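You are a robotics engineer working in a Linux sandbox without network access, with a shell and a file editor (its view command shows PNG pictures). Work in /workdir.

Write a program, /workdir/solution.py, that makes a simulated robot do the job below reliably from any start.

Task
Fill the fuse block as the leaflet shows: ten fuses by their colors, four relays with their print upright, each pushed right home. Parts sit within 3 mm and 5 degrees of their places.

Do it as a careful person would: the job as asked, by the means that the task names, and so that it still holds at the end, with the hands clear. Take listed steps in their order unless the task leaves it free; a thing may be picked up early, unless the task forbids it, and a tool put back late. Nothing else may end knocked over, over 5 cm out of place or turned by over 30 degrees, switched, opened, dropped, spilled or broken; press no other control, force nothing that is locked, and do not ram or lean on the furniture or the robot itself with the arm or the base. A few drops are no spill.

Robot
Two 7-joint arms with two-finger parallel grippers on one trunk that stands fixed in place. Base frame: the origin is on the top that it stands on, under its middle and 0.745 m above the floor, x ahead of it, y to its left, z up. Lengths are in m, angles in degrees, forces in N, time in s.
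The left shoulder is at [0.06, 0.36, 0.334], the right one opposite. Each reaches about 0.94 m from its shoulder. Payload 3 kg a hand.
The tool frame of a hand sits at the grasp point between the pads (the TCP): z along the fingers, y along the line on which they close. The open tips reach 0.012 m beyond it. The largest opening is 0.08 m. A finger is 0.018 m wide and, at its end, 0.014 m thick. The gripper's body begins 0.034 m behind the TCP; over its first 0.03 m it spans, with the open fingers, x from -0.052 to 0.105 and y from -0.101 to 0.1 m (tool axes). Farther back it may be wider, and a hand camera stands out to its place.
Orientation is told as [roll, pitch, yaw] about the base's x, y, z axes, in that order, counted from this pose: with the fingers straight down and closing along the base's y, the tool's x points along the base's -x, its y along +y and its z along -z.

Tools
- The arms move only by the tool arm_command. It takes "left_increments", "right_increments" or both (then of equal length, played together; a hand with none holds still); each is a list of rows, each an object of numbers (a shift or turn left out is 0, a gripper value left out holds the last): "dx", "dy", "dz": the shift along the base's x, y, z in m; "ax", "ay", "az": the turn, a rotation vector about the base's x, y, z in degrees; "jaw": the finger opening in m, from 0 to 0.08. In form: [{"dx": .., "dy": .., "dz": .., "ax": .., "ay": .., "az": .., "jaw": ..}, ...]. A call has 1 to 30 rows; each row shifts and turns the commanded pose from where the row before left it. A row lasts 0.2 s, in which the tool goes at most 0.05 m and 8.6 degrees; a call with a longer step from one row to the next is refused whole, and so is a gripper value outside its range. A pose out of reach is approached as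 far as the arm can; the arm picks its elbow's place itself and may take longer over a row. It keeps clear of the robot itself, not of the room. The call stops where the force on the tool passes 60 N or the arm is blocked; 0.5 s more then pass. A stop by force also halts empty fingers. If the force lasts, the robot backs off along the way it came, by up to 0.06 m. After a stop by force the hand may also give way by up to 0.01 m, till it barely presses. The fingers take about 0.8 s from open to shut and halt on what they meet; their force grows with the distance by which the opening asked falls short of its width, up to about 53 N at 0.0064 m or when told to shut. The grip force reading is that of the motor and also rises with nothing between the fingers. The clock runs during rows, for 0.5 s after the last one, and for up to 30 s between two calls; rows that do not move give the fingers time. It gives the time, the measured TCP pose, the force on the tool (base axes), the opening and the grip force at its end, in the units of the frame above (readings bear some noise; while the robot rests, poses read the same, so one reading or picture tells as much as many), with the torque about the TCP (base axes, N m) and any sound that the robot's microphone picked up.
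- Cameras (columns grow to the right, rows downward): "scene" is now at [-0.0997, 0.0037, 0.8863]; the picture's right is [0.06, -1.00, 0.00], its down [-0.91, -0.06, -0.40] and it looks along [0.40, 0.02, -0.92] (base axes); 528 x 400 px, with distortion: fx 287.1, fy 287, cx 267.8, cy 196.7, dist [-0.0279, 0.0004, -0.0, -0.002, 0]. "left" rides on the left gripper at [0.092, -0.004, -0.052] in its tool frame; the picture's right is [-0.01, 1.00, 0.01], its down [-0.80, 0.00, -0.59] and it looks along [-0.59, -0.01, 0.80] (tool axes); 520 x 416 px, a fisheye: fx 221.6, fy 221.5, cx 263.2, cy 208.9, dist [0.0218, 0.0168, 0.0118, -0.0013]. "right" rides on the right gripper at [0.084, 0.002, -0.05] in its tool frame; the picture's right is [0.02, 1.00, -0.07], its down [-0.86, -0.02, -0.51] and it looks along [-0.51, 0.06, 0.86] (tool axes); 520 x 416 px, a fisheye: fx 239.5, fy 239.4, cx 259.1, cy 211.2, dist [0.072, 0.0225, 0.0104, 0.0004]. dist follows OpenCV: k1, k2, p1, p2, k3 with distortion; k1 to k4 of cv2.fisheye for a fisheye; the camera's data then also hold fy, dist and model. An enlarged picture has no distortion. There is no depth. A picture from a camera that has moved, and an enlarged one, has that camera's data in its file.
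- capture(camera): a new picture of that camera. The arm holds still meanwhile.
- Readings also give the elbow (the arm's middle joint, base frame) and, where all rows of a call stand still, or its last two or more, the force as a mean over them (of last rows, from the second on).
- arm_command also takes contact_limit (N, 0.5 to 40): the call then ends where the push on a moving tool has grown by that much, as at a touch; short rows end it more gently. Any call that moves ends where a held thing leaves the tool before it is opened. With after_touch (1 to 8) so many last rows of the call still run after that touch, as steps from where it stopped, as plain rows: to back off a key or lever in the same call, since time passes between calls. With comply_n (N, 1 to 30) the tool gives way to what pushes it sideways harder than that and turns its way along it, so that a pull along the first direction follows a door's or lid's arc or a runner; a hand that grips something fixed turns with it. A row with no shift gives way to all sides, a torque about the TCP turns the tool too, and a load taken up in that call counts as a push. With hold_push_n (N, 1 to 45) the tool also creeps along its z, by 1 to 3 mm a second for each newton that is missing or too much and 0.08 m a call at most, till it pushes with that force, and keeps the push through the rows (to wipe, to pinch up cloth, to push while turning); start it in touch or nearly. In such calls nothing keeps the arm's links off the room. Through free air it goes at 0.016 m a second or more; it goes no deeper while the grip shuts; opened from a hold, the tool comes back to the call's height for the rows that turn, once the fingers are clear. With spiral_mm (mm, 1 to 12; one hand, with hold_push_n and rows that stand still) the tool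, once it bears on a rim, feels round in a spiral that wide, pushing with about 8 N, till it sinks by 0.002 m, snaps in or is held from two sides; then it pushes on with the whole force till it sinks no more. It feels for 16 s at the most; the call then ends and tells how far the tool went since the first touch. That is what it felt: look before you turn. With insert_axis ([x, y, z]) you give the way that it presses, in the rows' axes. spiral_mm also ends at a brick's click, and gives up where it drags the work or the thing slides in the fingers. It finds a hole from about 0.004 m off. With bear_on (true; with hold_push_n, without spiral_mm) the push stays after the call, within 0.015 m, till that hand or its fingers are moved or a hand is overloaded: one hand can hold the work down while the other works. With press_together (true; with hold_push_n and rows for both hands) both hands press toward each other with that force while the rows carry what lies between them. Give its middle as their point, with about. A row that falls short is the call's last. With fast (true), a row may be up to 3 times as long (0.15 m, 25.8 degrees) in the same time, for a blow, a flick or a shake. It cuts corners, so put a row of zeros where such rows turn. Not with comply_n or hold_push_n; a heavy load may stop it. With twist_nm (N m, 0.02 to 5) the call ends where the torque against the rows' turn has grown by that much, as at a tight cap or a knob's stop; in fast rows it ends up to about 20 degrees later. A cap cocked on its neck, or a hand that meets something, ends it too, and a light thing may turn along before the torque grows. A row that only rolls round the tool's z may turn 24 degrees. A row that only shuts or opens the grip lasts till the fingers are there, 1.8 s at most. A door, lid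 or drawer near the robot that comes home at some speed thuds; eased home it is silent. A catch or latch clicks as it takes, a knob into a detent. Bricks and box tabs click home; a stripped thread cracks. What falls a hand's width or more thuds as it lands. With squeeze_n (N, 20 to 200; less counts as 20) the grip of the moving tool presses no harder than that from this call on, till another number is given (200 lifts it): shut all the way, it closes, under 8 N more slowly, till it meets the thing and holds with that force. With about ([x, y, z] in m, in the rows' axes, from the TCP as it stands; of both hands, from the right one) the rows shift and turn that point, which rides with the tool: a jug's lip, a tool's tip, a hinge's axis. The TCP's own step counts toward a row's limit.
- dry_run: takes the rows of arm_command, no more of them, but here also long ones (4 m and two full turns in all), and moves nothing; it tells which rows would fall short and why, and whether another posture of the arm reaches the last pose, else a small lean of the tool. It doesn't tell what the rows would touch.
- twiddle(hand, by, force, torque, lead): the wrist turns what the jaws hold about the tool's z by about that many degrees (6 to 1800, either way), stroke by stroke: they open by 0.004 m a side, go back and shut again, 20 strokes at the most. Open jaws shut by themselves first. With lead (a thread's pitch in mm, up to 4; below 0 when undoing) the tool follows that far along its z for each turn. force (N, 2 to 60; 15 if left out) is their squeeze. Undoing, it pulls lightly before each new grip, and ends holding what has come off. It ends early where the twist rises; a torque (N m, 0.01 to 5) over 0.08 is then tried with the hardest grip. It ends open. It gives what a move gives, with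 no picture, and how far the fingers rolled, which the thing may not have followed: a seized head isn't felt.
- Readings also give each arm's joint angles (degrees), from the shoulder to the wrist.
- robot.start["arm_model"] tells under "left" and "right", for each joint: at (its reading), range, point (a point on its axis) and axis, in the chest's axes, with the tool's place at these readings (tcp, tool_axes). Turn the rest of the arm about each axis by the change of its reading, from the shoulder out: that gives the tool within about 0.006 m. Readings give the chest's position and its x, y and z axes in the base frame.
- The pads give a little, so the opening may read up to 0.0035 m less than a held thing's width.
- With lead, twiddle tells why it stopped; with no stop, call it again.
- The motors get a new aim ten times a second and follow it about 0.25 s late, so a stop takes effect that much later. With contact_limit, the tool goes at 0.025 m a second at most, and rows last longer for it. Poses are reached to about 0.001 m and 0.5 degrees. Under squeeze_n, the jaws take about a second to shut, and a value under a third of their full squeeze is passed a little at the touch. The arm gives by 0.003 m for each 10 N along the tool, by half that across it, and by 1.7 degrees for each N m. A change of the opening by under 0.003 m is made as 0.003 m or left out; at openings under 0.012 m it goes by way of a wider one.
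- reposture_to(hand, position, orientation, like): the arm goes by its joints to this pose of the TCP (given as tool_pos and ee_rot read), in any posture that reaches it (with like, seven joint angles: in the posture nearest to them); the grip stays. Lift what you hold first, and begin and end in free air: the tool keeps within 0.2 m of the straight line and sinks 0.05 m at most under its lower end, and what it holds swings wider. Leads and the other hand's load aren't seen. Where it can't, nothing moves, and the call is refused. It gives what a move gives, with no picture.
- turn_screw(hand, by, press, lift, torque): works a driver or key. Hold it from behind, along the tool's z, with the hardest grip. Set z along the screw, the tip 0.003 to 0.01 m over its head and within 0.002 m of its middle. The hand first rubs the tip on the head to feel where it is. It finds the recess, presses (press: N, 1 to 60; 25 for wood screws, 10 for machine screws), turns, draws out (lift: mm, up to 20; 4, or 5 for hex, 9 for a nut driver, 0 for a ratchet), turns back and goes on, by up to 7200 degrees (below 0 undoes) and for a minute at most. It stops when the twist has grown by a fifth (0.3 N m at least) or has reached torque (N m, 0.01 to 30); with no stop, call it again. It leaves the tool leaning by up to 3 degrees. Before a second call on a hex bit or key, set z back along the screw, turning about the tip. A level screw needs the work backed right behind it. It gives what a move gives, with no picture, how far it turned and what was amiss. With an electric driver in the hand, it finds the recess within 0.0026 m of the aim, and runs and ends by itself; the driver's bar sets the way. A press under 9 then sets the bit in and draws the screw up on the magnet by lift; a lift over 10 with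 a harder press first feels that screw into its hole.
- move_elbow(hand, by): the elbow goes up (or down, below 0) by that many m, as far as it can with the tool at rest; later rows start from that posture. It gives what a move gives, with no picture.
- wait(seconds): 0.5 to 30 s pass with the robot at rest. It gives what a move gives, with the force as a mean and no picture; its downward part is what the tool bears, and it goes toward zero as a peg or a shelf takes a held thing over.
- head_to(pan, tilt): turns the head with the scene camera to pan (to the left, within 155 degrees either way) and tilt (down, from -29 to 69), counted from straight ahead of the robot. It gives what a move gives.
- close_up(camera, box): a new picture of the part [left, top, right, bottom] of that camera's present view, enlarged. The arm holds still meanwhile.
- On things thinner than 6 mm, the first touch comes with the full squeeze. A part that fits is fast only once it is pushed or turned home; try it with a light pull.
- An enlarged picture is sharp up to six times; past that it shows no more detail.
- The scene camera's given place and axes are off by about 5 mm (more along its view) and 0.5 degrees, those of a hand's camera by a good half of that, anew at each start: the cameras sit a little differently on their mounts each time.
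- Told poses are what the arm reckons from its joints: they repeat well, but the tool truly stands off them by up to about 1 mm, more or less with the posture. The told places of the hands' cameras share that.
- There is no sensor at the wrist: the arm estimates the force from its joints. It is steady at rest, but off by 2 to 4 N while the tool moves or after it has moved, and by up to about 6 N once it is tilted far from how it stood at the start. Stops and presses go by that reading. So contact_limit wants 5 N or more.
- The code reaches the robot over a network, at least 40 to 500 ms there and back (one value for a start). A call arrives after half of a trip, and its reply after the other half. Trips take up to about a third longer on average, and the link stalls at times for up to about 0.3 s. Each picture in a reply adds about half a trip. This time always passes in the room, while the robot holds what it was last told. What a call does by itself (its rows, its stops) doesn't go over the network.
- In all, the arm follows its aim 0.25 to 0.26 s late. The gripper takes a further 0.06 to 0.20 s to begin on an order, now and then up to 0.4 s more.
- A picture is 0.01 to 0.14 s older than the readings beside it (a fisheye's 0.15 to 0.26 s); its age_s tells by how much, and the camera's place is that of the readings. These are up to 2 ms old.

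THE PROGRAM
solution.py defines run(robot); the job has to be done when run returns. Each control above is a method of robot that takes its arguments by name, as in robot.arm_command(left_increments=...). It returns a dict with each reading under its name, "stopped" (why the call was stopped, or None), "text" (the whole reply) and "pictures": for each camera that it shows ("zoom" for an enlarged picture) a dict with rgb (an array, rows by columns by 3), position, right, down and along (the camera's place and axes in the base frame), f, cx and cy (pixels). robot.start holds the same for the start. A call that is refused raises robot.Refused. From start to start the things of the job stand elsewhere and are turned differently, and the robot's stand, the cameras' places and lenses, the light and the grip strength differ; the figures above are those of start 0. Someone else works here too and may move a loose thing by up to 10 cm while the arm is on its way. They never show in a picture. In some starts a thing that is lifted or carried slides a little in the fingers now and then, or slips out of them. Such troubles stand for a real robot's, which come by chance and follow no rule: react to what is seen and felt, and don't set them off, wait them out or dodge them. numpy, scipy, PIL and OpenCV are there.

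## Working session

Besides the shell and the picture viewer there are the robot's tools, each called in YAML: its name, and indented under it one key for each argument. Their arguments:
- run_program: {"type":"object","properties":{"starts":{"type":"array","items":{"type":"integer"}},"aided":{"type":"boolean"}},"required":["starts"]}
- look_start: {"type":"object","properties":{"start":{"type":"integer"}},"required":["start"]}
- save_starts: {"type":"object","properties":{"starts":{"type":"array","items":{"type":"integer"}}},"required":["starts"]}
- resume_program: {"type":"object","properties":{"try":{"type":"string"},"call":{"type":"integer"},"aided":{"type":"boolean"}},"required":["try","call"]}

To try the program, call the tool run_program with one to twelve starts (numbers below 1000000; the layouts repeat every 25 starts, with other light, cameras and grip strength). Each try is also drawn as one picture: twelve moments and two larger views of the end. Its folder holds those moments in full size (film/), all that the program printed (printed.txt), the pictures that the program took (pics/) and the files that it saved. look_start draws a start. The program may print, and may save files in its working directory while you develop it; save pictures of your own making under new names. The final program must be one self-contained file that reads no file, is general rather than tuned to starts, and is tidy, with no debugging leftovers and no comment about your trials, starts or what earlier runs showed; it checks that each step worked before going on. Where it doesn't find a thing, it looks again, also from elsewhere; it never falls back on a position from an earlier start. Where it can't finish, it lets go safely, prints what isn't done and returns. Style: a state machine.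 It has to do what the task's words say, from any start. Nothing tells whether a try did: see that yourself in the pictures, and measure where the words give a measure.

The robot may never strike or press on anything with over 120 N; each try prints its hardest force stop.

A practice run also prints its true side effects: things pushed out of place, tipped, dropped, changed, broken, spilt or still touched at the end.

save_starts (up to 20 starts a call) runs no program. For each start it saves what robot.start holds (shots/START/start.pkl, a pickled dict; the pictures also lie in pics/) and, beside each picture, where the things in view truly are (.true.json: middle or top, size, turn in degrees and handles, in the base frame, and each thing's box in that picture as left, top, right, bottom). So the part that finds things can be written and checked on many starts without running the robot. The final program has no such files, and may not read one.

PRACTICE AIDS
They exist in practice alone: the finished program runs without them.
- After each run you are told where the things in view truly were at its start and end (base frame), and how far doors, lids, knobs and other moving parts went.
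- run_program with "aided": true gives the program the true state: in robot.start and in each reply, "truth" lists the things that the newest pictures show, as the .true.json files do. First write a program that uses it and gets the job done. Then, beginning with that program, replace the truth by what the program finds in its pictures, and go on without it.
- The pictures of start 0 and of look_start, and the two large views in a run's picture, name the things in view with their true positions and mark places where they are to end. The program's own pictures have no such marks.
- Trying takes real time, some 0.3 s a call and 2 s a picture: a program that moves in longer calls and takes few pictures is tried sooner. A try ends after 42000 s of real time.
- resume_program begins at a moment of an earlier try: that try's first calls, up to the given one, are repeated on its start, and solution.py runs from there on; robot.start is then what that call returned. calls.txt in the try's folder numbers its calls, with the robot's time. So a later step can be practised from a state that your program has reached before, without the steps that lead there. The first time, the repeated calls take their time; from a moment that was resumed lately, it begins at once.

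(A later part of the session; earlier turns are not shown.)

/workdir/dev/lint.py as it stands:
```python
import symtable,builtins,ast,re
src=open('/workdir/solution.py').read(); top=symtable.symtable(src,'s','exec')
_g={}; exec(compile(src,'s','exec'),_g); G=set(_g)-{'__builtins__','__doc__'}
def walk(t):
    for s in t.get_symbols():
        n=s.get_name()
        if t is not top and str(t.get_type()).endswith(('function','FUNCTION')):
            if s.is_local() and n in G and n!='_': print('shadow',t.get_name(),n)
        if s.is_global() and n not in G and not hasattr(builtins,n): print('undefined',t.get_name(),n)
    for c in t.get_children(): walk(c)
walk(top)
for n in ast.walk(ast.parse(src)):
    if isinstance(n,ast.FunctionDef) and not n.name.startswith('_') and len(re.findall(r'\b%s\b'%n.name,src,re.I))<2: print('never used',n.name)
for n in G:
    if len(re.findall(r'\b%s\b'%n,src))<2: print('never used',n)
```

```bash
cd /workdir; cat dev/src/j_job.py
```

```text
# ---------------------------------------------------------------- the job

class State(Enum):
    FIND_LEAFLETS = auto()
    FIND_BLOCK = auto()
    READ_LEAFLET = auto()
    SURVEY = auto()
    CHOOSE = auto()
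    DRAG = auto()
    PICK = auto()
    LAY = auto()
    HAND_OVER = auto()
    INSERT = auto()
    PRESS = auto()
    INSPECT = auto()
    RECOVER = auto()
    FINISH = auto()
    END = auto()


MOST_LOOKS, MOST_TRIES, MOST_PRESSES, MOST_TROUBLES, MOST_SECONDS = 4, 16, 3, 60, 9000
BAD_PICTURE = ValueError, IndexError, cv2.error  # how the numerics fail on a picture that shows nothing of use
GENTLY = 20  # squeeze in N for a part that the fingers may meet askew


class Job:
    """The state machine. Each state is the method of that name, and returns the next state."""

    def __init__(self, robot):
        self.rig = Rig(robot)
        self.sheets = []
        self.scene = self.eyes = self.planner = None
        self.seat = self.aim_seat = self.part = self.plan = self.holder = self.grip = None
        self.looks = self.fumbles = self.troubles = 0

    def run(self):
        state = State.FIND_LEAFLETS
        while state is not State.END:
            log('==', state.name, self.seat or '')  # DEV
            try:
                state = getattr(self, state.name.lower())()
            except (Trouble, *BAD_PICTURE) as trouble:
                print(f"{state.name}: {trouble}")
                log('TROUBLE', state.name, trouble)  # DEV
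                state = self.after_trouble(state)
            if state in (State.SURVEY, State.CHOOSE) and self.rig.now["time_s"] > MOST_SECONDS:
                state = State.FINISH

    def after_trouble(self, state):
        self.troubles += 1
        if state is State.FINISH:
            return State.END
        if state in (State.FIND_LEAFLETS, State.FIND_BLOCK, State.READ_LEAFLET):
            self.looks += 1
            return state if self.looks < 2 * MOST_LOOKS else State.FINISH
        return State.RECOVER if self.troubles < MOST_TROUBLES else State.FINISH

    def find_leaflets(self):
        """Look ahead from near the robot. The leaflets, and any wall that may stand behind them, bound the room to work in."""
        rig, pictures = self.rig, []
        for hand in HANDS:
            raised = rig.pose(hand).shifted(UP * (0.38 - rig.pose(hand).p[2]))
            rig.slide(hand, raised)
            rig.slide(hand, raised.shifted(EX * min(0, 0.44 - raised.p[0])))
        rig.obstacles, rig.floor = TRUNK + [wall(0.56 * EX), Box(Pose([0.85, 0, 0.14]), np.array([0.37, 1.5, 0.16]))], 0.2
        for hand in HANDS:
            rig.park(OTHER[hand])
            rig.travel(hand, Pose([0.4, SIDE[hand] * (0.2, 0.3, 0.12)[self.looks % 3], 0.42], hand_axes(0, -25)))
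            pictures.append(rig.capture(hand))
        self.sheets = sorted(spot_sheets(pictures, -0.005), key=lambda sheet: sheet.pose.p[1])
        if len(self.sheets) < (2 if self.looks < 2 else 1):
            raise Trouble("the leaflets weren't found")
        corners = np.vstack([sheet.part(0, 0, 1, 1) for sheet in self.sheets])
        walls = [wall(corners, yaw) for yaw in (-8, 0, 8)]
        rig.obstacles, rig.floor = TRUNK + [sheet.box for sheet in self.sheets] + walls, TRAVEL_HEIGHT
        self.looks = 0
        return State.FIND_BLOCK

    def find_block(self):
        """Find the block, and calibrate both cameras on its slots."""
        rig, sightings = self.rig, []
        places = [sheet.pose.p[1] + shift for sheet in self.sheets for shift in (-0.05, -0.2, 0.1)]
        eye = np.array([0.38, places[self.looks % len(places)], 0.45])
        rig.park("left")
        rig.view("right", eye, eye - UP, 0)
        block = spot_block(rig.capture("right"))
        picture = rig.zoom("right", block.at(BLOCK_MIDDLE * [1, 1, 0] + grid((-0.19, 0.19), (-0.13, 0.13), [0])))
        block, slots, _ = match_slots(picture, block, 0.07)
        if len(slots) < 10:
            raise Trouble("the block wasn't found")
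        for hand in ("right", "left"):
            rig.park(OTHER[hand])
            centre, whites = block.at(SLOT_MIDDLES.mean(0)), []
            for azimuth, tilt, yaw, distance in ((90, 40, 0, 0.2), (-90, 40, 0, 0.2), (0, 0, 0, 0.42),
                                                 (180, 25, 90, 0.2), (180, 15, 160, 0.25)):
                with suppress(NoWay):
                    rig.view(hand, orbit(centre, azimuth, tilt, distance), centre, -SIDE[hand] * yaw)
                    picture = rig.zoom(hand, block.at(SLOT_MIDDLES * 1.15))
                    _, slots, pixels = match_slots(picture, block)
                    if len(slots) >= 20:
                        sightings.append((picture, slots, pixels))
                        whites.append(white_of_print(picture, block))
            if len(whites) < 2:
                raise Trouble(f"the {hand} camera doesn't make out the block's slots")
            rig.mount[hand].white = np.mean(whites, 0)
            block, misfit = calibrate(sightings, block, list(rig.mount.values()))
            log('CAL', len(whites), block.pose.p.round(4), block.table, block.scale, misfit, [(m.error.p.round(4), rotvec(m.error.R).round(2)) for m in rig.mount.values()])  # DEV
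            if misfit > MM:
                raise Trouble("the views of the block don't agree")
        # Furniture may stand beside the table, so the arms don't swing far out either.
        rig.obstacles += [wall(np.array([block.pose.p + 0.75 * side * EY, 0.82 * side * EY]), 90 * side) for side in (1, -1)]
        self.scene = Scene(block, self.sheets)
        self.eyes, self.planner, self.looks = Eyes(rig, self.scene), Planner(rig, self.scene), 0
        return State.READ_LEAFLET

    def read_leaflet(self):
        rig = self.rig
        sheets = sorted(self.sheets, key=lambda sheet: abs(sheet.pose.p[1] - self.scene.block.pose.p[1]))
        sheet = sheets[self.looks // 3 % len(sheets)]
        hand = "right" if sheet.pose.p[1] < 0 else "left"
        eye = sheet.part(0, 0, 1, 1).mean(0) + 0.36 * unit(sheet.pose.R @ [(0, 0.3, -0.3)[self.looks % 3], 0, 1] + 0.3 * UP)
        rig.park(OTHER[hand])
        rig.view(hand, eye, sheet.part(0, 0, 1, 0.4).mean(0), heading(sheet.pose.R[:, 0]) + 90)
        seats = read_plan(rig.zoom(hand, sheet.part(*PLAN_PANEL)), sheet)
        self.scene.seats, self.looks = read_steps(rig.zoom(hand, sheet.part(0, 0, 1.05, 1)), sheet, seats), 0
        log('SEATS', [(str(s)[:8], s.step) for s in self.scene.seats])  # DEV
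        return State.SURVEY

    def survey(self):
        self.eyes.survey(self.looks)
        self.looks += 1
        if not self.scene.complete(surely=self.looks < 2) and self.looks < MOST_LOOKS:
            return State.SURVEY
        self.looks = 0
        return State.CHOOSE

    def choose(self):
        """Take the next seat in the leaflet's order and plan for its part. Parts that the block would shut in are moved first."""
        scene, matches = self.scene, self.scene.matches()
        seats = [seat for seat in scene.seats if seat in matches and seat.tries < MOST_TRIES]
        if not seats:
            return State.INSPECT
        later = [] if any(seat.filled for seat in scene.seats) else seats[1:]
        early = next((seat for seat in later if seat.tries < 5 and self.planner.cramped(matches[seat])), None)
        self.seat = early or seats[0]
        self.seat.tries += 1
        self.part, self.plan = self.planner.fetch(matches[self.seat], None if early else self.seat)
        log('PLAN', self.seat, 'early' * bool(early), self.plan.job, self.plan.hand, '%.1f' % self.plan.cost, self.part.pose.p.round(3), np.round(self.plan.shift, 3))  # DEV
        if not self.plan:
            self.seat.tries += 2
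            scene.remove(self.part)
            raise Trouble(f"there is no way to get the part for {self.seat}")
        return State.PICK if self.plan.grip else State.DRAG

    def go_above(self, plan):
        self.planner.failed.append(plan)
        self.rig.park(OTHER[plan.hand])
        self.rig.approach(plan.hand, plan.route(), plan.posture)
        self.rig.move(plan.hand, above(plan.tool), jaw=None if self.holder else plan.opening)

    def go_to_part(self):
        """Go above the chosen part and look at it. Returns the plan's tool pose, corrected, or None if the part isn't there."""
        planned = self.part.pose
        self.go_above(self.plan)
        if self.eyes.confirm(self.plan.hand, self.part):
            return self.part.pose @ planned.inverse() @ self.plan.tool
        return None

    def lower(self, hand, tool, careful=0.045):
        """Go straight down, the last part by feel. Returns how far short of the pose the hand stopped."""
        rig = self.rig
        if rig.pose(hand).p[2] > tool.p[2] + careful:
            rig.move(hand, tool.shifted(careful * UP), 0.02)
        arrived = rig.slide(hand, tool, 4 * MM, contact_limit=9)
        if not (arrived or rig.now["stopped"] or rig.now[hand + "_ft_force"][2] > 5):
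            raise NoWay(f"the {hand} hand can't get down there")
        return rig.pose(hand).p[2] - tool.p[2]

    def rise(self, hand):
        """Go up to travelling height, as far as the arm allows. An arm that is too near itself for that unfolds a little."""
        rig = self.rig
        for _ in range(3):
            target = above(rig.aim[hand])
            if rig.aim[hand].gap(target)[0] < MM or rig.slide(hand, target, 0.015):
                break
            outward = unit((rig.aim[hand].p - rig.chain[hand].point[0]) * [1, 1, 0])
            rig.slide(hand, rig.aim[hand].shifted(0.012 * (outward + UP)), 6 * MM)
        if rig.aim[hand].gap(entry(hand, rig.aim[hand]))[0] > MM:
            rig.slide(hand, entry(hand, rig.aim[hand]))

    def holds(self, hand, grip):
        return abs(self.rig.opening(hand) + MM - grip_width(self.part.shape, grip)) < 3.5 * MM

    def let_go(self, hand, opening):
        """Open the fingers, lift them and feel that they are empty. A part that came along is taken down again."""
        rig, low = self.rig, self.rig.aim[hand]
        for wider in (0, 0.01, 0.02):
            rig.jaw(hand, min(opening + wider, 0.08))
            self.holder = None
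            rig.move(hand, low.shifted(0.05 * UP), 0.015)
            rig.jaw(hand, 0, GENTLY)
            if rig.opening(hand) < 3 * MM:
                return
            self.lower(hand, low)
        raise Trouble(f"the {self.part.shape.name} clings to the fingers")

    def look_again(self, hand, pose):
        """Take the hand away, and see how the part lies that should be at pose now."""
        self.scene.remove(self.part)
        self.rise(hand)
        part = self.eyes.study(self.part.shape, pose)
        self.scene.add(part)
        return State.CHOOSE if part and self.scene.sure(part) and self.scene.complete() else State.SURVEY

    def missed(self):
        """The chosen part wasn't where it had been seen."""
        self.scene.misses.append(self.part.pose.p)
        return self.look_again(self.plan.hand, self.part.pose)

    def bumped(self):
        """The fingers came down on something. The other hand, or the hand turned round, would fare no better."""
        self.planner.failed += [replace(self.plan, hand=hand, tool=self.plan.tool @ Pose(R=turn(UP, half)))
                                for hand in HANDS for half in (0, 180)]
        return self.look_again(self.plan.hand, self.part.pose)

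    def drag(self):
        """Draw a part along the table, out of a tight place."""
        rig, plan, hand = self.rig, self.plan, self.plan.hand
        tool, reach = self.go_to_part(), (0 if plan.job == "pinch" else 6 * MM)
        if not tool:
            return self.missed()
        if abs(self.lower(hand, tool.shifted(-reach * UP)) - reach) > 4 * MM:
            return self.bumped()
        self.scene.remove(self.part)
        if plan.job == "pinch":
            rig.jaw(hand, 0, GENTLY)
            rig.slide(hand, rig.aim[hand].shifted(plan.shift + 2 * MM * UP), 4 * MM, contact_limit=15)
            self.let_go(hand, plan.opening)
        else:
            rig.slide(hand, rig.aim[hand].shifted(plan.shift), 3 * MM, hold_push_n=8, insert_axis=[0, 0, -1])
        return self.look_again(hand, plan.goal)

    def pick(self):
        rig, hand, grip = self.rig, self.plan.hand, self.plan.grip
        tool = self.go_to_part()
        if not tool:
            return self.missed()
        if self.lower(hand, tool) > 2 * MM:
            return self.bumped()
        rig.jaw(hand, 0)
        if abs(grip.R[2, 1]) > 0.9:
            # Taken by its length, the part may have one pad between its pins.
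            middle = np.clip(self.part.shape.half[2] - (rig.opening(hand) + MM) / 2, grip.p[2], 0)
            grip = Pose([*grip.p[:2], middle], grip.R)
        if not self.holds(hand, grip):
            rig.jaw(hand, self.plan.opening)
            return self.missed()
        self.aim_seat = self.scene.seat_for(self.part)
        self.scene.remove(self.part)
        self.holder, self.grip, self.fumbles = hand, grip, 0
        self.rise(hand)
        self.look_at_grip()
        return self.onward()

    def onward(self):
        use = grip_use(self.part.shape, self.grip) if self.plan.job == "fit" else "move"
        return {"insert": State.INSERT, "give": State.HAND_OVER, "move": State.LAY}[use]

    def look_at_grip(self, hands=None):
        """See how the part sits in the fingers, and which way up its print is."""
        part, tool = self.part, self.rig.pose(self.holder)
        if not self.holds(self.holder, self.grip):
            raise Trouble(f"the {part.shape.name} has left the fingers")
        middle = (tool @ self.grip.inverse()).backed(5 * MM).p
        pictures = [self.eyes.close_up(hand, middle, 0.045) for hand in hands or [self.holder]]
        self.grip = self.eyes.grip_seen(self.holder, part.shape, self.grip, pictures)
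        if part.shape.name == "relay" and (upright := upright_print(pictures, part.shape, tool @ self.grip.inverse())):
            self.grip, part.print_read = upright.inverse() @ tool, True

    def lay(self):
        hand = self.holder
        plan = self.planner.laying(hand, self.grip, self.part, self.aim_seat)
        if not plan:
            raise Trouble(f"there is no place to lay the {self.part.shape.name}")
        self.go_above(plan)
        if self.lower(hand, plan.tool, 0.035) > 7 * MM:
            raise Trouble("something lies where the part was to go")
        self.let_go(hand, plan.opening)
        self.planner.failed.pop()
        if self.aim_seat:
            self.aim_seat.layings += 1
        return self.look_again(hand, plan.goal)

    def hand_over(self):
        """The other hand takes the part by its top."""
        rig, shape, giver, taker = self.rig, self.part.shape, self.holder, OTHER[self.holder]
        giving, taking = self.planner.meeting(giver, shape, self.grip)
        log('MEET %.1f %.1f' % (giving.cost, taking.cost), taking.tool.p)  # DEV
        rig.travel(giver, giving.tool, giving.posture)
        rig.travel(taker, taking.tool.backed(0.09), taking.posture)
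        rig.move(taker, taking.tool.backed(0.035), jaw=0.045)
        self.look_at_grip(HANDS)
        if grip_use(shape, self.grip) != "give":
            raise Trouble(f"the {shape.name} has slid in the fingers")
        grip = taking_grip(shape, self.grip)
        tool = rig.pose(giver) @ self.grip.inverse() @ grip
        rig.move(taker, tool.backed(0.02), 0.01)
        rig.slide(taker, tool, 4 * MM, contact_limit=10)
        if rig.pose(taker).gap(tool)[0] > 3 * MM:
            raise Trouble("the hands met too soon")
        rig.jaw(taker, 0)
        if not self.holds(taker, grip):
            raise Trouble(f"the {taker} hand missed the {shape.name}")
        self.holder, self.grip = taker, grip
        rig.jaw(giver, 0.045)
        rig.move(giver, rig.aim[giver].backed(0.09))
        return State.INSERT

    def insert(self):
        rig, hand, part = self.rig, self.holder, self.part
        plan = self.planner.insertion(hand, self.grip, self.seat, part)
        if not plan or (part.shape.name == "relay" and not part.print_read):
            return State.LAY
        self.go_above(plan)
        pins, snaps = part.shape.pin_length, rig.snaps
        for spiral in (4, 3, 6):
            rig.move(hand, (plan.goal @ self.grip).shifted((pins + 0.03) * UP), 0.015)
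            self.look_at_grip()
            if grip_use(part.shape, self.grip) != "insert":
                raise Trouble(f"the {part.shape.name} has slid in the fingers")
            tool = plan.goal @ self.grip
            if self.lower(hand, tool.shifted((pins + 2 * MM) * UP)) > 2 * MM:
                raise Trouble(f"something is in the way over {self.seat}")
            rig.slide(hand, tool, 2 * MM, contact_limit=6)
            rig.slide(hand, rig.aim[hand], hold_push_n=14, spiral_mm=spiral, insert_axis=[0, 0, -1])
            log('ENTERED %.1f' % ((pins - rig.pose(hand).p[2] + tool.p[2]) / MM))  # DEV
            if rig.snaps == snaps and rig.pose(hand).p[2] - tool.p[2] < pins - 2.2 * MM:
                rig.push(hand)
            self.seat.snapped = rig.snaps > snaps
            log('INSERTED', self.seat.snapped, ((rig.pose(hand).p - tool.p) @ tool.R / MM).round(1))  # DEV
            if self.seat.snapped or rig.pose(hand).p[2] - tool.p[2] < pins / 2:
                break
        else:
            raise Trouble(f"the {part.shape.name} won't go into its seat")
        rig.jaw(hand, plan.opening)
        self.holder, self.seat.filled = None, True
        self.planner.forget()
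        self.rise(hand)
        # A relay can snap in a little askew; a press on its top sets it flat.
        return State.CHOOSE if self.seat.snapped and self.seat.kind == "fuse" else State.PRESS

    def press(self):
        """Press a part right home with the shut fingertips."""
        self.seat.presses += 1
        plan = self.planner.pressing(self.seat)
        if not plan:
            raise Trouble(f"{self.seat} can't be reached")
        self.go_above(plan)
        snaps = self.rig.snaps
        self.lower(plan.hand, plan.tool)
        self.rig.push(plan.hand)
        self.seat.snapped |= self.rig.snaps > snaps
        self.rise(plan.hand)
        self.planner.forget()
        return State.CHOOSE if self.seat.snapped else State.INSPECT

    def inspect(self):
        """Look whether each part that was put in is there and right home."""
        scene, proud = self.scene, []
        for side in (-1, 1):
            seats = [seat for seat in scene.seats if seat.filled and SEATS[seat.kind][seat.number][0] * side > 0]
            pictures = self.eyes.views_of(scene.block.at([0.056 * side, 0.028, 0.03]), reach=0.09) if seats else []
            for seat in seats:
                height = self.eyes.standing_out(seat, pictures)
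                seat.filled = height < scene.shapes[seat.kind].pin_length - 1.5 * MM
                seat.home = height < 2.5 * MM
                if not seat.filled:
                    raise Trouble(f"{seat} isn't in its seat")
                if not seat.home and seat.presses < MOST_PRESSES:
                    proud.append(seat)
        if proud:
            self.seat = proud[0]
            return State.PRESS
        return State.CHOOSE if any(seat.tries < MOST_TRIES for seat in scene.matches()) else State.FINISH

    def recover(self):
        """Get both hands up and apart. With a part in hand try once more, then lay it down; look for a part that is lost."""
        rig = self.rig
        if self.holder and not self.holds(self.holder, self.grip):
            self.holder = None
        for hand in sorted(HANDS, key=lambda hand: hand == self.holder):
            rig.aim[hand] = rig.pose(hand)
            if hand != self.holder and rig.now[hand + "_finger_force"] > 10:
                rig.jaw(hand, min(rig.opening(hand) + 8 * MM, 0.08))
            if hand != self.holder and rig.pose(hand).gap(rig.pose(OTHER[hand]))[0] < 0.1:
                rig.move(hand, rig.aim[hand].backed(0.07))
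            self.rise(hand)
        if self.holder:
            self.fumbles += 1
            return self.onward() if self.fumbles < 2 else State.LAY
        if self.seat and self.seat.filled and not (self.seat.snapped or self.seat.home) and self.seat.presses < MOST_PRESSES:
            return State.PRESS
        return State.CHOOSE if self.scene.complete(surely=True) else State.SURVEY

    def finish(self):
        """Let go, clear the hands and tell what isn't done."""
        rig = self.rig
        with suppress(Trouble):
            if self.holder:
                self.lower(self.holder, Pose([*rig.pose(self.holder).p[:2], 0], rig.pose(self.holder).R), 0.12)
                rig.jaw(self.holder, 0.05)
        for hand in HANDS:
            with suppress(Trouble):
                self.rise(hand)
                rig.park(hand)
        if not self.scene or not self.scene.seats:
            print("Not done: nothing was put in, as the block or its leaflet wasn't made out.")
        elif missing := [str(seat) for seat in self.scene.seats if not seat.home]:
            print("Not done:", "; ".join(missing))
        else:
            print("Done: all fuses and relays are right home.")
        return State.END


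def run(robot):
    Job(robot).run()
```

```bash
cd /workdir; cat dev/src/d_rig.py dev/src/i_eyes.py
```

```text
# ---------------------------------------------------------------- the robot

PARKED = {hand: Pose([0.3, 0.62 * SIDE[hand], 0.36], hand_axes(0)) for hand in HANDS}


def rows_between(start, target, step, jaw=None):
    distance, angle = start.gap(target)
    count = int(np.clip(np.ceil(max(distance / step, angle / 7)), 1, 30))
    change = np.r_[target.p - start.p, rotvec(target.R @ start.R.T)] / count
    row = dict(zip(("dx", "dy", "dz", "ax", "ay", "az"), change.tolist()))
    if jaw is not None:
        row["jaw"] = float(jaw)
    return [row] * count


def winding_way(start, goal, clear, aims):
    """Grow a tree of clear ways from either end toward each of the aims. Where the trees meet, return the way, shortened."""
    trees = [[[start]], [[goal]]]
    for aim in aims:
        for tree, other in (trees, trees[::-1]):
            way = min(tree, key=lambda way: np.linalg.norm(way[-1] - aim))
            steps = (way[-1] + share * (aim - way[-1]) for share in (1, 0.5, 0.25, 0.1))
            if (via := next((step for step in steps if clear([way[-1], step])), None)) is None:
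                continue
            tree.append(way + [via])
            rest = min(other, key=lambda way: np.linalg.norm(way[-1] - via))
            if clear([via, rest[-1]]):
                way, kept = (tree[-1] + rest[::-1])[::1 if tree is trees[0] else -1], [0]
                while kept[-1] < len(way) - 1:
                    kept.append(max(i for i in range(kept[-1] + 1, len(way)) if i == kept[-1] + 1 or clear([way[kept[-1]], way[i]])))
                return [way[i] for i in kept]
    return None


class Rig:
    """Moves the arms clear of each other and of the known obstacles, and takes pictures."""

    def __init__(self, robot):
        self.robot = robot
        self.now = start = robot.start
        chest = Pose(start["chest position"], np.array(start["chest axes"]).T)
        self.chain = {h: Chain(start["arm_model"][h], chest) for h in HANDS}
        self.mount = {h: Mount(start["pictures"][h], self.pose(h)) for h in HANDS}
        self.aim = {h: self.pose(h) for h in HANDS}
        self.obstacles = list(TRUNK)
        self.floor = 0.1
        self.snaps = 0
        self.dead_ends = {h: [] for h in HANDS}
        self.trail = {h: [] for h in HANDS}
        self.random = np.random.default_rng(0)
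        self.parked = {h: self.postures(h, [[PARKED[h]]])[0][1] for h in HANDS}

    def call(self, name, **arguments):
        try:
            reply = getattr(self.robot, name)(**arguments)
        except self.robot.Refused as refusal:
            raise NoWay(f"{name} was refused: {refusal}") from refusal
        if "left_tool_pos" in reply:
            self.now = reply
        for line in reply["text"].splitlines():
            self.snaps += line.startswith("heard") and ("snap" in line or "click" in line)
            if "leant on" in line:
                print("Warning:", line)
        return reply

    def pose(self, hand):
        roll, pitch, yaw = self.now[hand + "_ee_rot"]
        return Pose(self.now[hand + "_tool_pos"], hand_axes(yaw, pitch, roll))

    def joints(self, hand):
        return np.array(self.now[hand + "_joint angles"], float)

    def opening(self, hand):
        return self.now[hand + "_opening"]

    def capture(self, hand):
        return Picture(self.call("capture", camera=hand)["pictures"][hand], self.mount[hand])

    def zoom(self, hand, points):
        """An enlarged picture that holds these points."""
        mount = self.mount[hand]
        size = np.array(mount.lens.rgb.shape[1::-1])
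        uv = mount.lens.pixels(points, self.pose(hand) @ mount.told @ mount.error)
        low = np.clip(uv.min(0), 0, size - 24)
        high = np.clip(uv.max(0), low + 24, size)
        reply = self.call("close_up", camera=hand, box=[int(v) for v in (*low, *high)])
        return Picture(reply["pictures"]["zoom"], mount)

    def slide(self, hand, target, step=0.03, jaw=None, **options):
        """Move the tool in a straight line, by step a row."""
        reply = self.call("arm_command", **{hand + "_increments": rows_between(self.aim[hand], target, step, jaw)}, **options)
        distance, angle = self.pose(hand).gap(target)
        arrived = not reply["stopped"] and "hold_push_n" not in options and distance < 4 * MM and angle < 2
        self.aim[hand] = target if arrived else self.pose(hand)
        return arrived

    def move(self, hand, target, step=0.03, jaw=None):
        """Slide the tool, and see that it arrives."""
        for _ in range(2):
            if self.slide(hand, target, step, jaw):
                return
            if self.now["stopped"]:
                raise Trouble(self.now["stopped"])
        raise NoWay(f"the {hand} hand falls short")

    def jaw(self, hand, width, squeeze=200):
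        self.call("arm_command", **{hand + "_increments": [{"jaw": float(width)}, {}]}, squeeze_n=squeeze)

    def push(self, hand):
        """Press down till a part snaps home or the push is firm, and ease off.

        The arm flexes sideways under the push, which would jam the part, so each step gives way to that load."""
        rest, load, snaps = np.array(self.now[hand + "_ft_force"]) * [1, 1, 0], np.zeros(3), self.snaps
        for _ in range(22):
            step = np.r_[0.2 * load[:2], -2] * MM
            reply = self.call("arm_command", **{hand + "_increments": rows_between(Pose(), Pose(step), 1) + [{}, {}]})
            self.aim[hand] = self.pose(hand) if reply["stopped"] else self.aim[hand].shifted(step)
            load = reply[hand + "_ft_force"] - rest
            if reply["stopped"] or self.snaps > snaps or load[2] > 50:
                break
        self.slide(hand, self.pose(hand), 5 * MM)

    def clearance(self, hand, q, floor, other=None, travelling=True):
        """For postures q: the least distance to the obstacles, the other arm and, for the hand, the height floor.

        When it isn't travelling, the gripper may be near things: the planner checks that with a finer model."""
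        chain, mate = self.chain[hand], self.chain[OTHER[hand]]
        balls = chain.balls(q)
        moving = chain.link >= 3
        coarse = moving & (travelling | (chain.radius > 0.04))
        mate_balls = mate.balls(self.joints(OTHER[hand]) if other is None else other)
        mate_radius = mate.radius + 0.06 * (mate.link == 2) + (0.06 if travelling else 0.025) * (mate.link == 0)
        lowest = np.where(chain.link == 7, floor, max(floor, self.floor - 0.04)) + chain.radius
        gaps = [chain.own_gap(balls) - (0.03 if travelling else 0.015),
                ball_gap(balls[:, moving], chain.radius[moving], mate_balls, mate_radius),
                (balls[:, moving, 2] - lowest[moving]).min(1)]
        gaps += [(box.distance(balls[:, coarse]) - chain.radius[coarse]).min(1) for box in self.obstacles]
        return np.min(gaps, 0)

    def postures(self, hand, routes, other=None, floor=-1.0):
        """For each route (a few poses in a row) the cost and the best posture at its first pose; cost inf if none."""
        chain = self.chain[hand]
        seeds = np.array([np.vstack([self.joints(hand), chain.seeds(route[-1].p)]) for route in routes])
        owner = np.repeat(np.arange(len(routes)), seeds.shape[1])
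        q = seeds.reshape(-1, 7)
        cost = np.zeros(len(q))
        for leg in range(-1, -len(routes[0]) - 1, -1):
            before = q
            q, good = chain.solve(np.array([r[leg].p for r in routes])[owner],
                                  np.array([r[leg].R for r in routes])[owner], q, straight=leg < -1)
            travelling = leg == -len(routes[0])
            if travelling:
                good &= (q[:, 3] < 160) | (q[:, 2] > -60)
            swing = abs(q - before).max(1) * (leg < -1)
            good &= swing < 75
            q, owner, cost, swing = q[good], owner[good], cost[good], swing[good]
            if not len(q):
                break
            gap = self.clearance(hand, q, floor, other, travelling)
            room = np.minimum(q - chain.low - JOINT_MARGIN[0], chain.high - JOINT_MARGIN[1] - q)
            strain = (np.clip(1 - room / 20, 0, 1) ** 2).sum(1) + 2 * np.clip(1 - gap / 0.04, 0, 1) ** 2
            strain += (np.maximum(swing - 20, 0) / 40) ** 2
            cost = np.maximum(cost, np.where(gap > 0.008, strain, np.inf))
        cost = cost + (q[:, 2] / 110) ** 2 + (q[:, 4] / 170) ** 2 + abs(q - self.joints(hand)).max(1, initial=0) / 400
        cost = cost + sum(5.0 * (abs(q - posture).max(1) < 20) for posture in self.dead_ends[hand])
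        best = [(np.inf, None)] * len(routes)
        for index in np.argsort(-cost):
            if np.isfinite(cost[index]):
                best[owner[index]] = (float(cost[index]), q[index])
        return best

    def path(self, hand, goal):
        """Postures from the present one to goal, with clear straight lines between them."""
        chain, start = self.chain[hand], self.joints(hand)
        low, high = chain.low + JOINT_MARGIN[0], chain.high - JOINT_MARGIN[1]
        ends = np.minimum(self.clearance(hand, np.array([start, goal]), self.floor - 0.015), 0.015) - 0.003

        def clear(way):
            q = np.vstack([np.linspace(a, b, int(abs(b - a).max() / 2.5) + 2) for a, b in zip(way, way[1:])])
            need = np.minimum(ends[0] + abs(q - start).max(1) / 4000, ends[1] + abs(q - goal).max(1) / 4000)
            return (self.clearance(hand, q, self.floor - 0.015) > np.minimum(need, 0.012)).all()

        if clear([start, goal]):
            return [start, goal]
        for spread, shares in itertools.product((8, 16, 30, 50), ([0.5], [0.2, 0.8])):
            middle = start + np.array(shares)[:, None] * (goal - start)
            vias = np.clip(middle + self.random.normal(0, spread, (150, len(shares), 7)), low, high)
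            gap = self.clearance(hand, vias.reshape(-1, 7), self.floor).reshape(150, -1).min(1)
            stray = np.linalg.norm(chain.tools(vias.reshape(-1, 7))[0].reshape(150, -1, 3) - chain.tools(middle)[0], axis=-1).max(1)
            for index in np.argsort(0.15 * stray - np.minimum(gap, 0.06))[:25]:
                if gap[index] > 0.012 and stray[index] < 0.35 and clear([start, *vias[index], goal]):
                    return [start, *vias[index], goal]
        aims = self.random.uniform(np.minimum(start, goal) - 45, np.maximum(start, goal) + 45, (500, 7))
        if way := winding_way(start, goal, clear, [*self.trail[hand][::-1], *np.clip(aims, low, high)]):
            return way
        raise NoWay(f"the {hand} arm has no clear way")

    def leg(self, hand, a, b, end=None):
        """Go from posture a to b, in halves unless the way is short and nearly straight. end is the tool's exact pose at b."""
        tips, axes = self.chain[hand].tools(np.linspace(a, b, 11))
        end = end or Pose(tips[-1], axes[-1])
        bulge = np.linalg.norm(tips - np.linspace(tips[0], tips[-1], 11), axis=1).max()
        swing = abs(b - a).max()
        if swing < 120 and bulge < 0.12 and tips[:, 2].min() > min(tips[0, 2], tips[-1, 2]) - 0.03:
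            with suppress(NoWay):
                return self.reposture(hand, end, b)
            if swing < 15:
                self.move(hand, end)
                if abs(self.joints(hand) - b).max() > 15:
                    raise NoWay(f"the {hand} arm strays from its way")
                return
        self.leg(hand, a, (a + b) / 2)
        self.leg(hand, (a + b) / 2, b, end)

    def reposture(self, hand, pose, posture):
        angles, before = Rotation.from_matrix(pose.R @ FINGERS_DOWN).as_euler("xyz", degrees=True), self.joints(hand)
        reply = self.call("reposture_to", hand=hand, position=pose.p.tolist(), orientation=angles.tolist(),
                          like=posture.tolist())
        self.trail[hand] = self.trail[hand][-30:] + [before]
        distance, angle = self.pose(hand).gap(pose)
        if reply["stopped"] or distance > 6 * MM or angle > 3:
            self.aim[hand] = self.pose(hand)
            self.dead_ends[hand].append(posture)
            raise Trouble(f"the {hand} arm stopped on its way: {reply['stopped']}")
        self.aim[hand] = pose

    def travel(self, hand, target, posture=None):
        """Go to a pose through free air, by the joints."""
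        if posture is None:
            posture = self.postures(hand, [[target]])[0][1]
        if posture is None:
            raise NoWay(f"the {hand} arm can't reach its place")
        way = self.path(hand, posture)
        for a, b in zip(way, way[1:]):
            self.leg(hand, a, b, target if b is posture else None)

    def approach(self, hand, route, posture):
        """Travel to the start of a route, in a posture from which the robot itself expects to get along it and back."""
        poses = route + route[-2::-1]
        there_and_back = [row for a, b in zip(poses, poses[1:]) for row in rows_between(a, b, 0.05)]
        for _ in range(3):
            self.travel(hand, route[0], posture)
            if "fall short" not in self.call("dry_run", **{hand + "_increments": there_and_back})["text"]:
                return
            self.dead_ends[hand].append(posture)
            posture = self.postures(hand, [route])[0][1]
            if posture is None:
                break
        raise NoWay(f"the {hand} arm would fall short")

    def park(self, hand):
        if self.pose(hand).gap(PARKED[hand])[0] > 0.01:
            self.travel(hand, PARKED[hand], self.parked[hand])

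    def view(self, hand, eye, target, yaw):
        """Bring a hand's camera to eye, or as near as the arm allows, and point it at target."""
        home = unit((self.chain[hand].point[0] - eye) * [1, 1, 0])
        options = grid((0, 1, 2, 3, 4, -1, -2), (0, 1, 2), (0, 1, -1))
        poses = [self.mount[hand].tool_for(eye + 0.06 * (back * home + rise * UP), target, yaw + 25 * twist)
                 for back, rise, twist in options]
        detour = abs(options).sum(1)
        order, choices = np.argsort(detour, kind="stable"), []
        for batch, enough in zip(np.split(order, [1, 6, 18]), (1.5, 2.5, 3.5, np.inf)):
            found = self.postures(hand, [[poses[i]] for i in batch], floor=self.floor - 0.03)
            choices += [(cost + detour[i], i, posture) for i, (cost, posture) in zip(batch, found)]
            choices.sort(key=lambda choice: choice[0])
            while choices and choices[0][0] < enough:
                _, index, posture = choices.pop(0)
                try:
                    return self.travel(hand, poses[index], posture)
                except NoWay:
                    pass
        raise NoWay(f"the {hand} camera can't get a view")


# ---------------------------------------------------------------- looking at the table

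def wall(points, yaw=0):
    """A wall right behind some points, facing the robot but for yaw."""
    R = turn(UP, yaw)
    return Box(Pose(R @ [np.max(points @ R[:, 0]) + 0.5, 0, 0.5], R), np.array([0.5, 2, 1]))


def orbit(centre, azimuth, tilt, distance):
    return centre + turn(UP, azimuth) @ turn(EY, tilt) @ UP * distance


class Eyes:
    """Takes the hand cameras round the table and keeps the scene up to date."""

    def __init__(self, rig, scene):
        self.rig, self.scene = rig, scene

    def close_up(self, hand, centre, reach):
        across = (self.rig.pose(hand) @ self.rig.mount[hand].told).R.T[:2]
        return self.rig.zoom(hand, centre + reach * np.vstack([across, -across]))

    def fingers(self, hand, opening):
        return [Box(self.rig.pose(hand) @ box.pose, box.half) for box in hand_boxes(opening)[:6]]

    def views_of(self, centre, azimuths=(), reach=0.075, distance=0.22):
        """Close pictures from above and from two sides; the azimuths given are tried first."""
        hand = "right" if centre[1] < 0 else "left"
        self.rig.park(OTHER[hand])
        yaw = heading(centre - self.rig.chain[hand].point[0])
        screens, pictures = self.scene.screens(centre) + MAST, []
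        sides = [*azimuths, *(yaw + np.array([100, -140, -60, 40, 160]))]
        for azimuth, tilt in [(0, 0)] + [(azimuth, tilt) for tilt in (33, 18) for azimuth in sides]:
            eye = orbit(centre, azimuth, tilt, distance)
            known = any(np.linalg.norm(eye - picture.pose.p) < 0.5 * distance * tilt / 33 for picture in pictures)
            if len(pictures) < 3 and not known and not any(box.hides(centre, eye) for box in screens):
                with suppress(NoWay):
                    self.rig.view(hand, eye, centre, yaw)
                    pictures.append(self.close_up(hand, centre, reach))
        return pictures

    def study(self, shape, pose):
        """Look closely at what may be a part. Returns the part, or None."""
        pictures = self.views_of(pose.p, [heading(pose.R[:, 2])] if shape.name == "relay" else [])
        fitter = Fitter(pictures, pose.p, screens=self.scene.screens(pose.p))
        if not fitter.views:
            return None
        pose = fitter.settle(shape, pose, self.scene.block.table)
        # With its pins out of sight, only its print tells which way up a relay is.
        upright = shape.name == "relay" and (upright_print(pictures, shape, pose)
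                                             or upright_print(pictures, shape, pose @ Pose(R=turn(EX, 180))))
        part = Part(shape, upright or pose, fitter.score(shape, pose), fitter.colour(shape, pose), bool(upright))
        log('STUDY', shape.name, pose.p.round(4), pose.R[:, 2].round(2), 'score %.2f hue %.0f sat %.2f' % (part.score, heading(part.colour), np.linalg.norm(part.colour)), bool(upright), len(pictures))  # DEV
        return part if part.score > 0.36 and self.scene.free(pose.p) else None

    def sweep(self, shift):
        """Overlapping pictures of the table round the block; shift varies the places from which they are taken."""
        middle, pictures = self.scene.block.pose.p[1], []
        for index, y in enumerate(middle + np.arange(-0.39, 0.66, 0.13) + 0.04 * ((shift + 1) % 3 - 1)):
            hand, x = "right" if y < -0.05 else "left", (0.42, 0.27)[(index + shift) % 2]
            with suppress(NoWay):
                self.rig.park(OTHER[hand])
                self.rig.view(hand, np.array([x, np.clip(y, middle - 0.3, 0.5), 0.45]), np.array([max(x, 0.36), y, 0]), 0)
                for ahead in (0.17, 0.43):
                    pictures.append(self.rig.zoom(hand, np.array([ahead, y, 0]) + 0.2 * np.array([EX, -EX, EY, -EY])))
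        if len(pictures) < 6:
            raise Trouble("the table can't be seen")
        return pictures

    def candidates(self, pictures, low, high, rests):
        """Likely loose parts as (shape, pose), for rests given as (kind, axes, height of the top in mm)."""
        scene, found = self.scene, []
        for kind, axes, top in rests:
            shape = scene.shapes[kind]
            half, height = abs(axes) @ shape.half, scene.block.table + top * MM * scene.block.scale
            for score, x, y, yaw in find_tops(pictures, low, high, height, half[:2] - 0.2 * MM):
                found.append((score, shape, Pose([x, y, height - half[2]], turn(UP, yaw) @ axes)))
        fits, solids = [], scene.solids()
        for _, shape, pose in sorted(found, key=lambda item: -item[0]):
            if len(fits) < 70 and min(box.distance(pose.p) for box in solids) > 0 and not any(
                    score > 0.5 and np.linalg.norm(pose.p - other.p) < 0.01 for score, _, other in fits):
                fitter = Fitter(pictures, pose.p, screens=scene.screens(pose.p))
                if fitter.views:
                    pose = fitter.settle(shape, pose, scene.block.table)
                    fits.append((fitter.score(shape, pose), shape, pose))
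        kept = []
        for score, shape, pose in sorted(fits, key=lambda fit: -precedence(*fit[:2])):
            if score > 0.33 and scene.free(pose.p) and all(np.linalg.norm(pose.p - other.p) > 0.014 for _, _, other in kept):
                kept.append((score, shape, pose))
                log('CAND', shape.name, pose.p.round(3), '%.2f' % score)  # DEV
        return kept

    def still_there(self, part, pictures):
        fitter = Fitter(pictures, part.pose.p, screens=self.scene.screens(part.pose.p))
        if not fitter.views:
            return False
        fit = fitter.fit(part.shape, part.pose, (1, 1, 0, 0, 0, 2), count=64)
        return fitter.score(part.shape, fit) > 0.36 and np.hypot(*np.divide(fit.gap(part.pose), (1.5 * MM, 5))) < 1

    def survey(self, attempt):
        """Find the racks, the loose parts and all else on the table. Later attempts also look for parts in odd places."""
        scene, pictures = self.scene, self.sweep(attempt)
        low, high = np.array([[-0.04, -0.5], [0.64, 0.78]]) + [0, scene.block.pose.p[1]]
        scene.racks = find_racks(pictures, low, high - [0, 0.25], scene.block) or scene.racks
        table = TableMap(pictures, low, high, scene.block.table, scene.solids())
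        bulky = table.bulky(scene.solids())
        scene.bulky += bulky
        self.rig.obstacles += bulky
        lying, standing, on_end = turn(EY, 90), np.eye(3), turn(EX, 90)
        rests = [("fuse", lying, 8.9), ("fuse", standing, 39.6), ("relay", lying, 28), ("relay", standing, 45),
                 ("relay", standing, 37)]
        if attempt:
            rests += [("fuse", lying, top) for top in range(15, 76, 6)] + [("relay", lying, top) for top in range(51, 88, 6)]
            rests += [("fuse", axes, top) for axes in (standing, on_end) for top in (22, 29, 47, 62, 70)]
        doubtful = [part for part in scene.parts if not self.still_there(part, pictures)]
        scene.parts = [part for part in scene.parts if part not in doubtful]
        leads = [(part.score, part.shape, part.pose) for part in doubtful]
        leads += self.candidates(pictures, low, high - [0, 0.1 if attempt else 0.25], rests)
        for score, shape, pose in sorted(leads, key=lambda lead: (lead[0] < 0.44, -lead[2].p[1])):
            known = any(part.pose.gap(pose)[0] < 0.014 and scene.sure(part) for part in scene.matches().values())
            if not known and (score >= 0.44 or not scene.complete(surely=True)):
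                scene.add(self.study(shape, pose))
        scene.clutter = table.clutter(scene.solids() + scene.loose())
        spots = table.spots() if scene.spots is None else scene.spots
        scene.spots = spots[np.min([box.distance(spots) for box in scene.clutter + TRUNK], 0) > 0.035]

    def confirm(self, hand, part):
        """From above a part, unless it is hidden: check that it still lies there, and set its place as this hand sees it."""
        shape, pose = part.shape, part.pose
        screens = self.scene.screens(pose.p) + self.fingers(hand, self.rig.opening(hand))
        fitter = Fitter([self.close_up(hand, pose.p, 0.07)], pose.p, screens=screens)
        if not fitter.views or fitter.weights(shape, pose).sum() < 15:
            return True
        fit = fitter.fit(shape, pose, (0.8, 0.8, 0, 0, 0, 1), levels=(0, 1, 1, 2, 2))
        log('CONFIRM %.2f %.2f' % (fitter.score(shape, fit), fitter.score(shape, pose)), ((fit.p - pose.p) / MM).round(1))  # DEV
        if fit.gap(pose)[0] < (5 if fitter.score(shape, fit) > 0.45 else 2) * MM:
            part.pose = fit
        return fitter.score(shape, part.pose) > 0.25

    def grip_seen(self, hand, shape, grip, pictures):
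        """The grip as pictures of the held part show it."""
        tool = self.rig.pose(hand)
        guess = tool @ grip.inverse()
        fitter = Fitter(pictures, guess.p, 0.05, self.fingers(hand, grip_width(shape, grip) - 2 * MM))
        fits = [fitter.fit(shape, guess, (shift, 0.5, shift, 0.4, tilt, 0.4), tool.R, levels, 200)
                for shift, tilt, levels in ((0.7, 1.5, (1, 1, 2, 2, 2)), (2, 6, (0, 0, 1, 1, 2, 2, 2)),
                                            (5, 15, (0, 0, 0, 0, 1, 1, 1, 2, 2, 2)))]
        best = max(fits, key=lambda fit: fitter.score(shape, fit) - 0.01 * np.hypot(*np.divide(fit.gap(guess), (MM, 3))))
        for fit in fits: log('  GRIP %.2f' % fitter.score(shape, fit), ((fit.p - guess.p) @ tool.R / MM).round(1), (rotvec(fit.R @ guess.R.T) @ tool.R).round(1), '*' * (fit is best))  # DEV
        if fitter.score(shape, best) < 0.25:
            raise Trouble(f"the {shape.name} doesn't show between the fingers")
        return best.inverse() @ tool

    def standing_out(self, seat, pictures):
        """How far the part in a seat stands above its home, or infinity if none shows there."""
        shape, home = self.scene.shapes[seat.kind], self.scene.home(seat)
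        fitter = Fitter(pictures, home.p, screens=self.scene.screens(home.p))
        if not fitter.views:
            raise Trouble(f"{seat} can't be seen")
        fits = [fitter.fit(shape, home.shifted(rise * MM * UP), (0.5, 0.5, 1.5, 0, 0, 0.5), which=shape.on_body) for rise in (0, 4, 9)]
        best = max(fits, key=lambda fit: fitter.score(shape, fit, which=shape.on_body))
        log('SEAT', seat, '%.2f' % fitter.score(shape, best, which=shape.on_body), ((best.p - home.p) / MM).round(1))  # DEV
        return best.p[2] - home.p[2] if fitter.score(shape, best, which=shape.on_body) > 0.25 else np.inf
```

```bash
cd /workdir; ls runs/036_start1005 runs/036_start1005/film; ls runs/036_start1005/pics | wc -l; head -c 1500 runs/036_start1005/calls.txt; wc runs/036_start1005/calls.txt; cat runs/036_start1005/printed.txt
```

```text
runs/036_start1005:
calls.txt
film
film.png
pics
printed.txt
solution.py

runs/036_start1005/film:
00_0s.png
01_57s.png
02_91s.png
03_157s.png
04_247s.png
05_344s.png
06_528s.png
07_688s.png
08_864s.png
09_1064s.png
10_1243s.png
11_1512s.png
374
1 1.6 s arm_command
2 3.2 s arm_command
3 4.3 s arm_command
4 5.6 s arm_command
5 8.4 s reposture_to
6 9.7 s reposture_to
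7 9.8 s capture
8 12.2 s reposture_to
9 14.6 s reposture_to
10 14.6 s capture
11 23.0 s reposture_to
12 23.0 s capture
13 23.9 s close_up
14 27.5 s reposture_to
15 27.6 s close_up
16 31.0 s reposture_to
17 31.1 s close_up
18 33.9 s reposture_to
19 34.0 s close_up
20 37.0 s reposture_to
21 37.1 s close_up
22 39.6 s reposture_to
23 39.7 s close_up
24 43.0 s reposture_to
25 45.3 s reposture_to
26 47.6 s reposture_to
27 49.3 s reposture_to
28 49.4 s close_up
29 53.1 s reposture_to
30 53.2 s close_up
31 56.8 s reposture_to
32 56.9 s close_up
33 59.7 s reposture_to
34 59.8 s close_up
35 62.2 s reposture_to
36 63.8 s reposture_to
37 63.9 s close_up
38 67.2 s reposture_to
39 69.6 s reposture_to
40 72.6 s reposture_to
41 72.6 s close_up
42 72.8 s close_up
43 75.0 s reposture_to
44 75.1 s close_up
45 75.2 s close_up
46 76.9 s reposture_to
47 76.9 s close_up
48 77.0 s close_up
49 79.0 s reposture_to
50 79.1 s close_up
51 79.2 s close_up
52 81.7 s reposture_to
53 84.5 s reposture_to
54 86.6 s reposture_to
55 86.7 s close_up
56 86.7 s close_up
57 88.3 s reposture_to
58 88.4 s close_up
59 88.5 s close_up
60 91.1 s reposture_to
61 91.2 s close_up
62 91.3 s close_up
63 93.0 s reposture_to
64 93.0 s close_up
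65 93.1 s close_up
66 94.8 s reposture_to
67 94.8 s close_up
68 94.9 s close_up
69 97.4 s reposture_to
70 97.5 s close_up
71 97.6 s close_up
72 110.7 s reposture_to
73 1027  4108 24386 runs/036_start1005/calls.txt
Done: all fuses and relays are right home.
```

```bash
cd /workdir; ls runs/036_start1005/pics | tail -30; tail -30 runs/036_start1005/calls.txt; cat runs/036_start1005/pics/$(ls runs/036_start1005/pics | grep json | tail -1); cat dev/devlog.py; cat dev/build.sh
```

```text
906_zoom.json
906_zoom.png
908_zoom.json
908_zoom.png
913_zoom.json
913_zoom.png
915_zoom.json
915_zoom.png
917_zoom.json
917_zoom.png
921_zoom.json
921_zoom.png
926_zoom.json
926_zoom.png
931_zoom.json
931_zoom.png
948_zoom.json
948_zoom.png
953_zoom.json
953_zoom.png
958_zoom.json
958_zoom.png
959_zoom.json
959_zoom.png
972_zoom.json
972_zoom.png
992_zoom.json
992_zoom.png
998_zoom.json
998_zoom.png
998 1473.0 s arm_command
999 1474.1 s arm_command
1000 1475.3 s arm_command
1001 1476.4 s arm_command
1002 1477.6 s arm_command
1003 1478.7 s arm_command
1004 1479.9 s arm_command
1005 1481.0 s arm_command
1006 1482.2 s arm_command
1007 1483.3 s arm_command
1008 1484.5 s arm_command
1009 1485.7 s arm_command
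1010 1487.2 s arm_command
1011 1488.8 s arm_command
1012 1490.7 s reposture_to
1013 1490.8 s close_up
1014 1492.4 s reposture_to
1015 1492.5 s close_up
1016 1495.0 s reposture_to
1017 1495.1 s close_up
1018 1498.1 s reposture_to
1019 1500.3 s reposture_to
1020 1502.4 s reposture_to
1021 1504.4 s reposture_to
1022 1504.5 s close_up
1023 1506.2 s reposture_to
1024 1506.3 s close_up
1025 1508.7 s reposture_to
1026 1508.8 s close_up
1027 1512.3 s reposture_to
{"position": [0.4787, 0.218, 0.1776], "right": [-0.0188, -0.9947, 0.101], "down": [-0.8074, 0.0747, 0.5853], "along": [-0.5898, -0.0705, -0.8045], "f": 577.1, "cx": 307.5, "cy": 43.2, "age_s": 0.223}

# ---- DEV ONLY
import pickle, time
def log(*a):
    with open('log.txt', 'a') as f: _print(*a, file=f)
def _extra(o): return ' | '.join(l.replace('; the commanded pose is now the measured one','').replace('the force on the tool changed by as much as was asked','TOUCH').replace('(the readings are from after the stop)','').replace('tool went since the first touch','went') for l in o['text'].split('\n') if not l.startswith(('left_','right_','left joints','right joints','chest','head','time','stops so far')))
_call = Rig.call
_n = [0]; _t0 = time.time()
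def _logged(self, name, **k):
    t0 = time.time()
    try: o = _call(self, name, **k)
    except Trouble as e:
        log('   REFUSED', name, e, {a: np.round(b, 3).tolist() for a, b in k.items() if a in ('position', 'orientation', 'like', 'box')}); raise
    _n[0] += 1
    h = k.get('hand') or k.get('camera') or ('left' if 'left_increments' in k else 'right')
    if name in ('capture', 'close_up'):
        pic = list(o['pictures'].values())[0]
        pickle.dump(dict(pic=pic, hand=h, now={a: b for a, b in self.now.items() if a not in ('pictures', 'truth', 'arm_model')}, truth=o.get('truth'),
                         err={a: (m.error.p, m.error.R) for a, m in self.mount.items()}), open('p%04d.pkl' % _n[0], 'wb'))
        log('   #%d' % _n[0], name, h, k.get('box', ''), 'wall %d cpu %d' % (time.time() - _t0, time.process_time()))
    elif name == 'dry_run': log('   #%d dry' % _n[0], o['text'])
    else:
        log('   #%d %.1f' % (_n[0], o['time_s']), name[:5], h[0], o[h+'_tool_pos'], o[h+'_ee_rot'], o[h+'_opening'], o[h+'_ft_force'], [int(x) for x in o[h+'_joint angles']],
            'dq %.0f' % abs(np.array(k['like'])-o[h+'_joint angles']).max() if 'like' in k else '', _extra(o))
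    return o
Rig.call = _logged
_print = print
def print(*a):
    log('PRINT', *a)
    if str(a[0]).startswith(('Done', 'Not done')): _print(*a)
MOST_SECONDS = 4200
def _plain(o):
    if isinstance(o, (list, tuple)): return [_plain(x) for x in o]
    if isinstance(o, Shape): return ('Shape', o.name)
    if isinstance(o, (Pose, Box, Block, Sheet, Seat, Part, Scene)): return (type(o).__name__, {k: _plain(v) for k, v in vars(o).items() if k != 'shapes'})
    return o
_choose = Job.choose
def _saving(self):
    pickle.dump(dict(scene=_plain(self.scene), now={a: b for a, b in self.rig.now.items() if a not in ('pictures', 'truth')}, white={h: m.white for h, m in self.rig.mount.items()},
                     obstacles=_plain(self.rig.obstacles)), open('s%04d.pkl' % _n[0], 'wb'))
    if not getattr(self, '_saved', 0):
        self._saved = 1; pickle.dump(dict(self.rig.robot.start), open('start.pkl', 'wb'))
    return _choose(self)
Job.choose = _saving
#!/bin/sh
# dev build (with logging) or "final"
cd /workdir/dev
if [ "$1" = final ]; then cat src/*.py | grep -v '# DEV$' > ../solution.py; else cat src/*.py devlog.py $1 > ../solution.py; fi
python -m py_compile ../solution.py
python lint.py
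```

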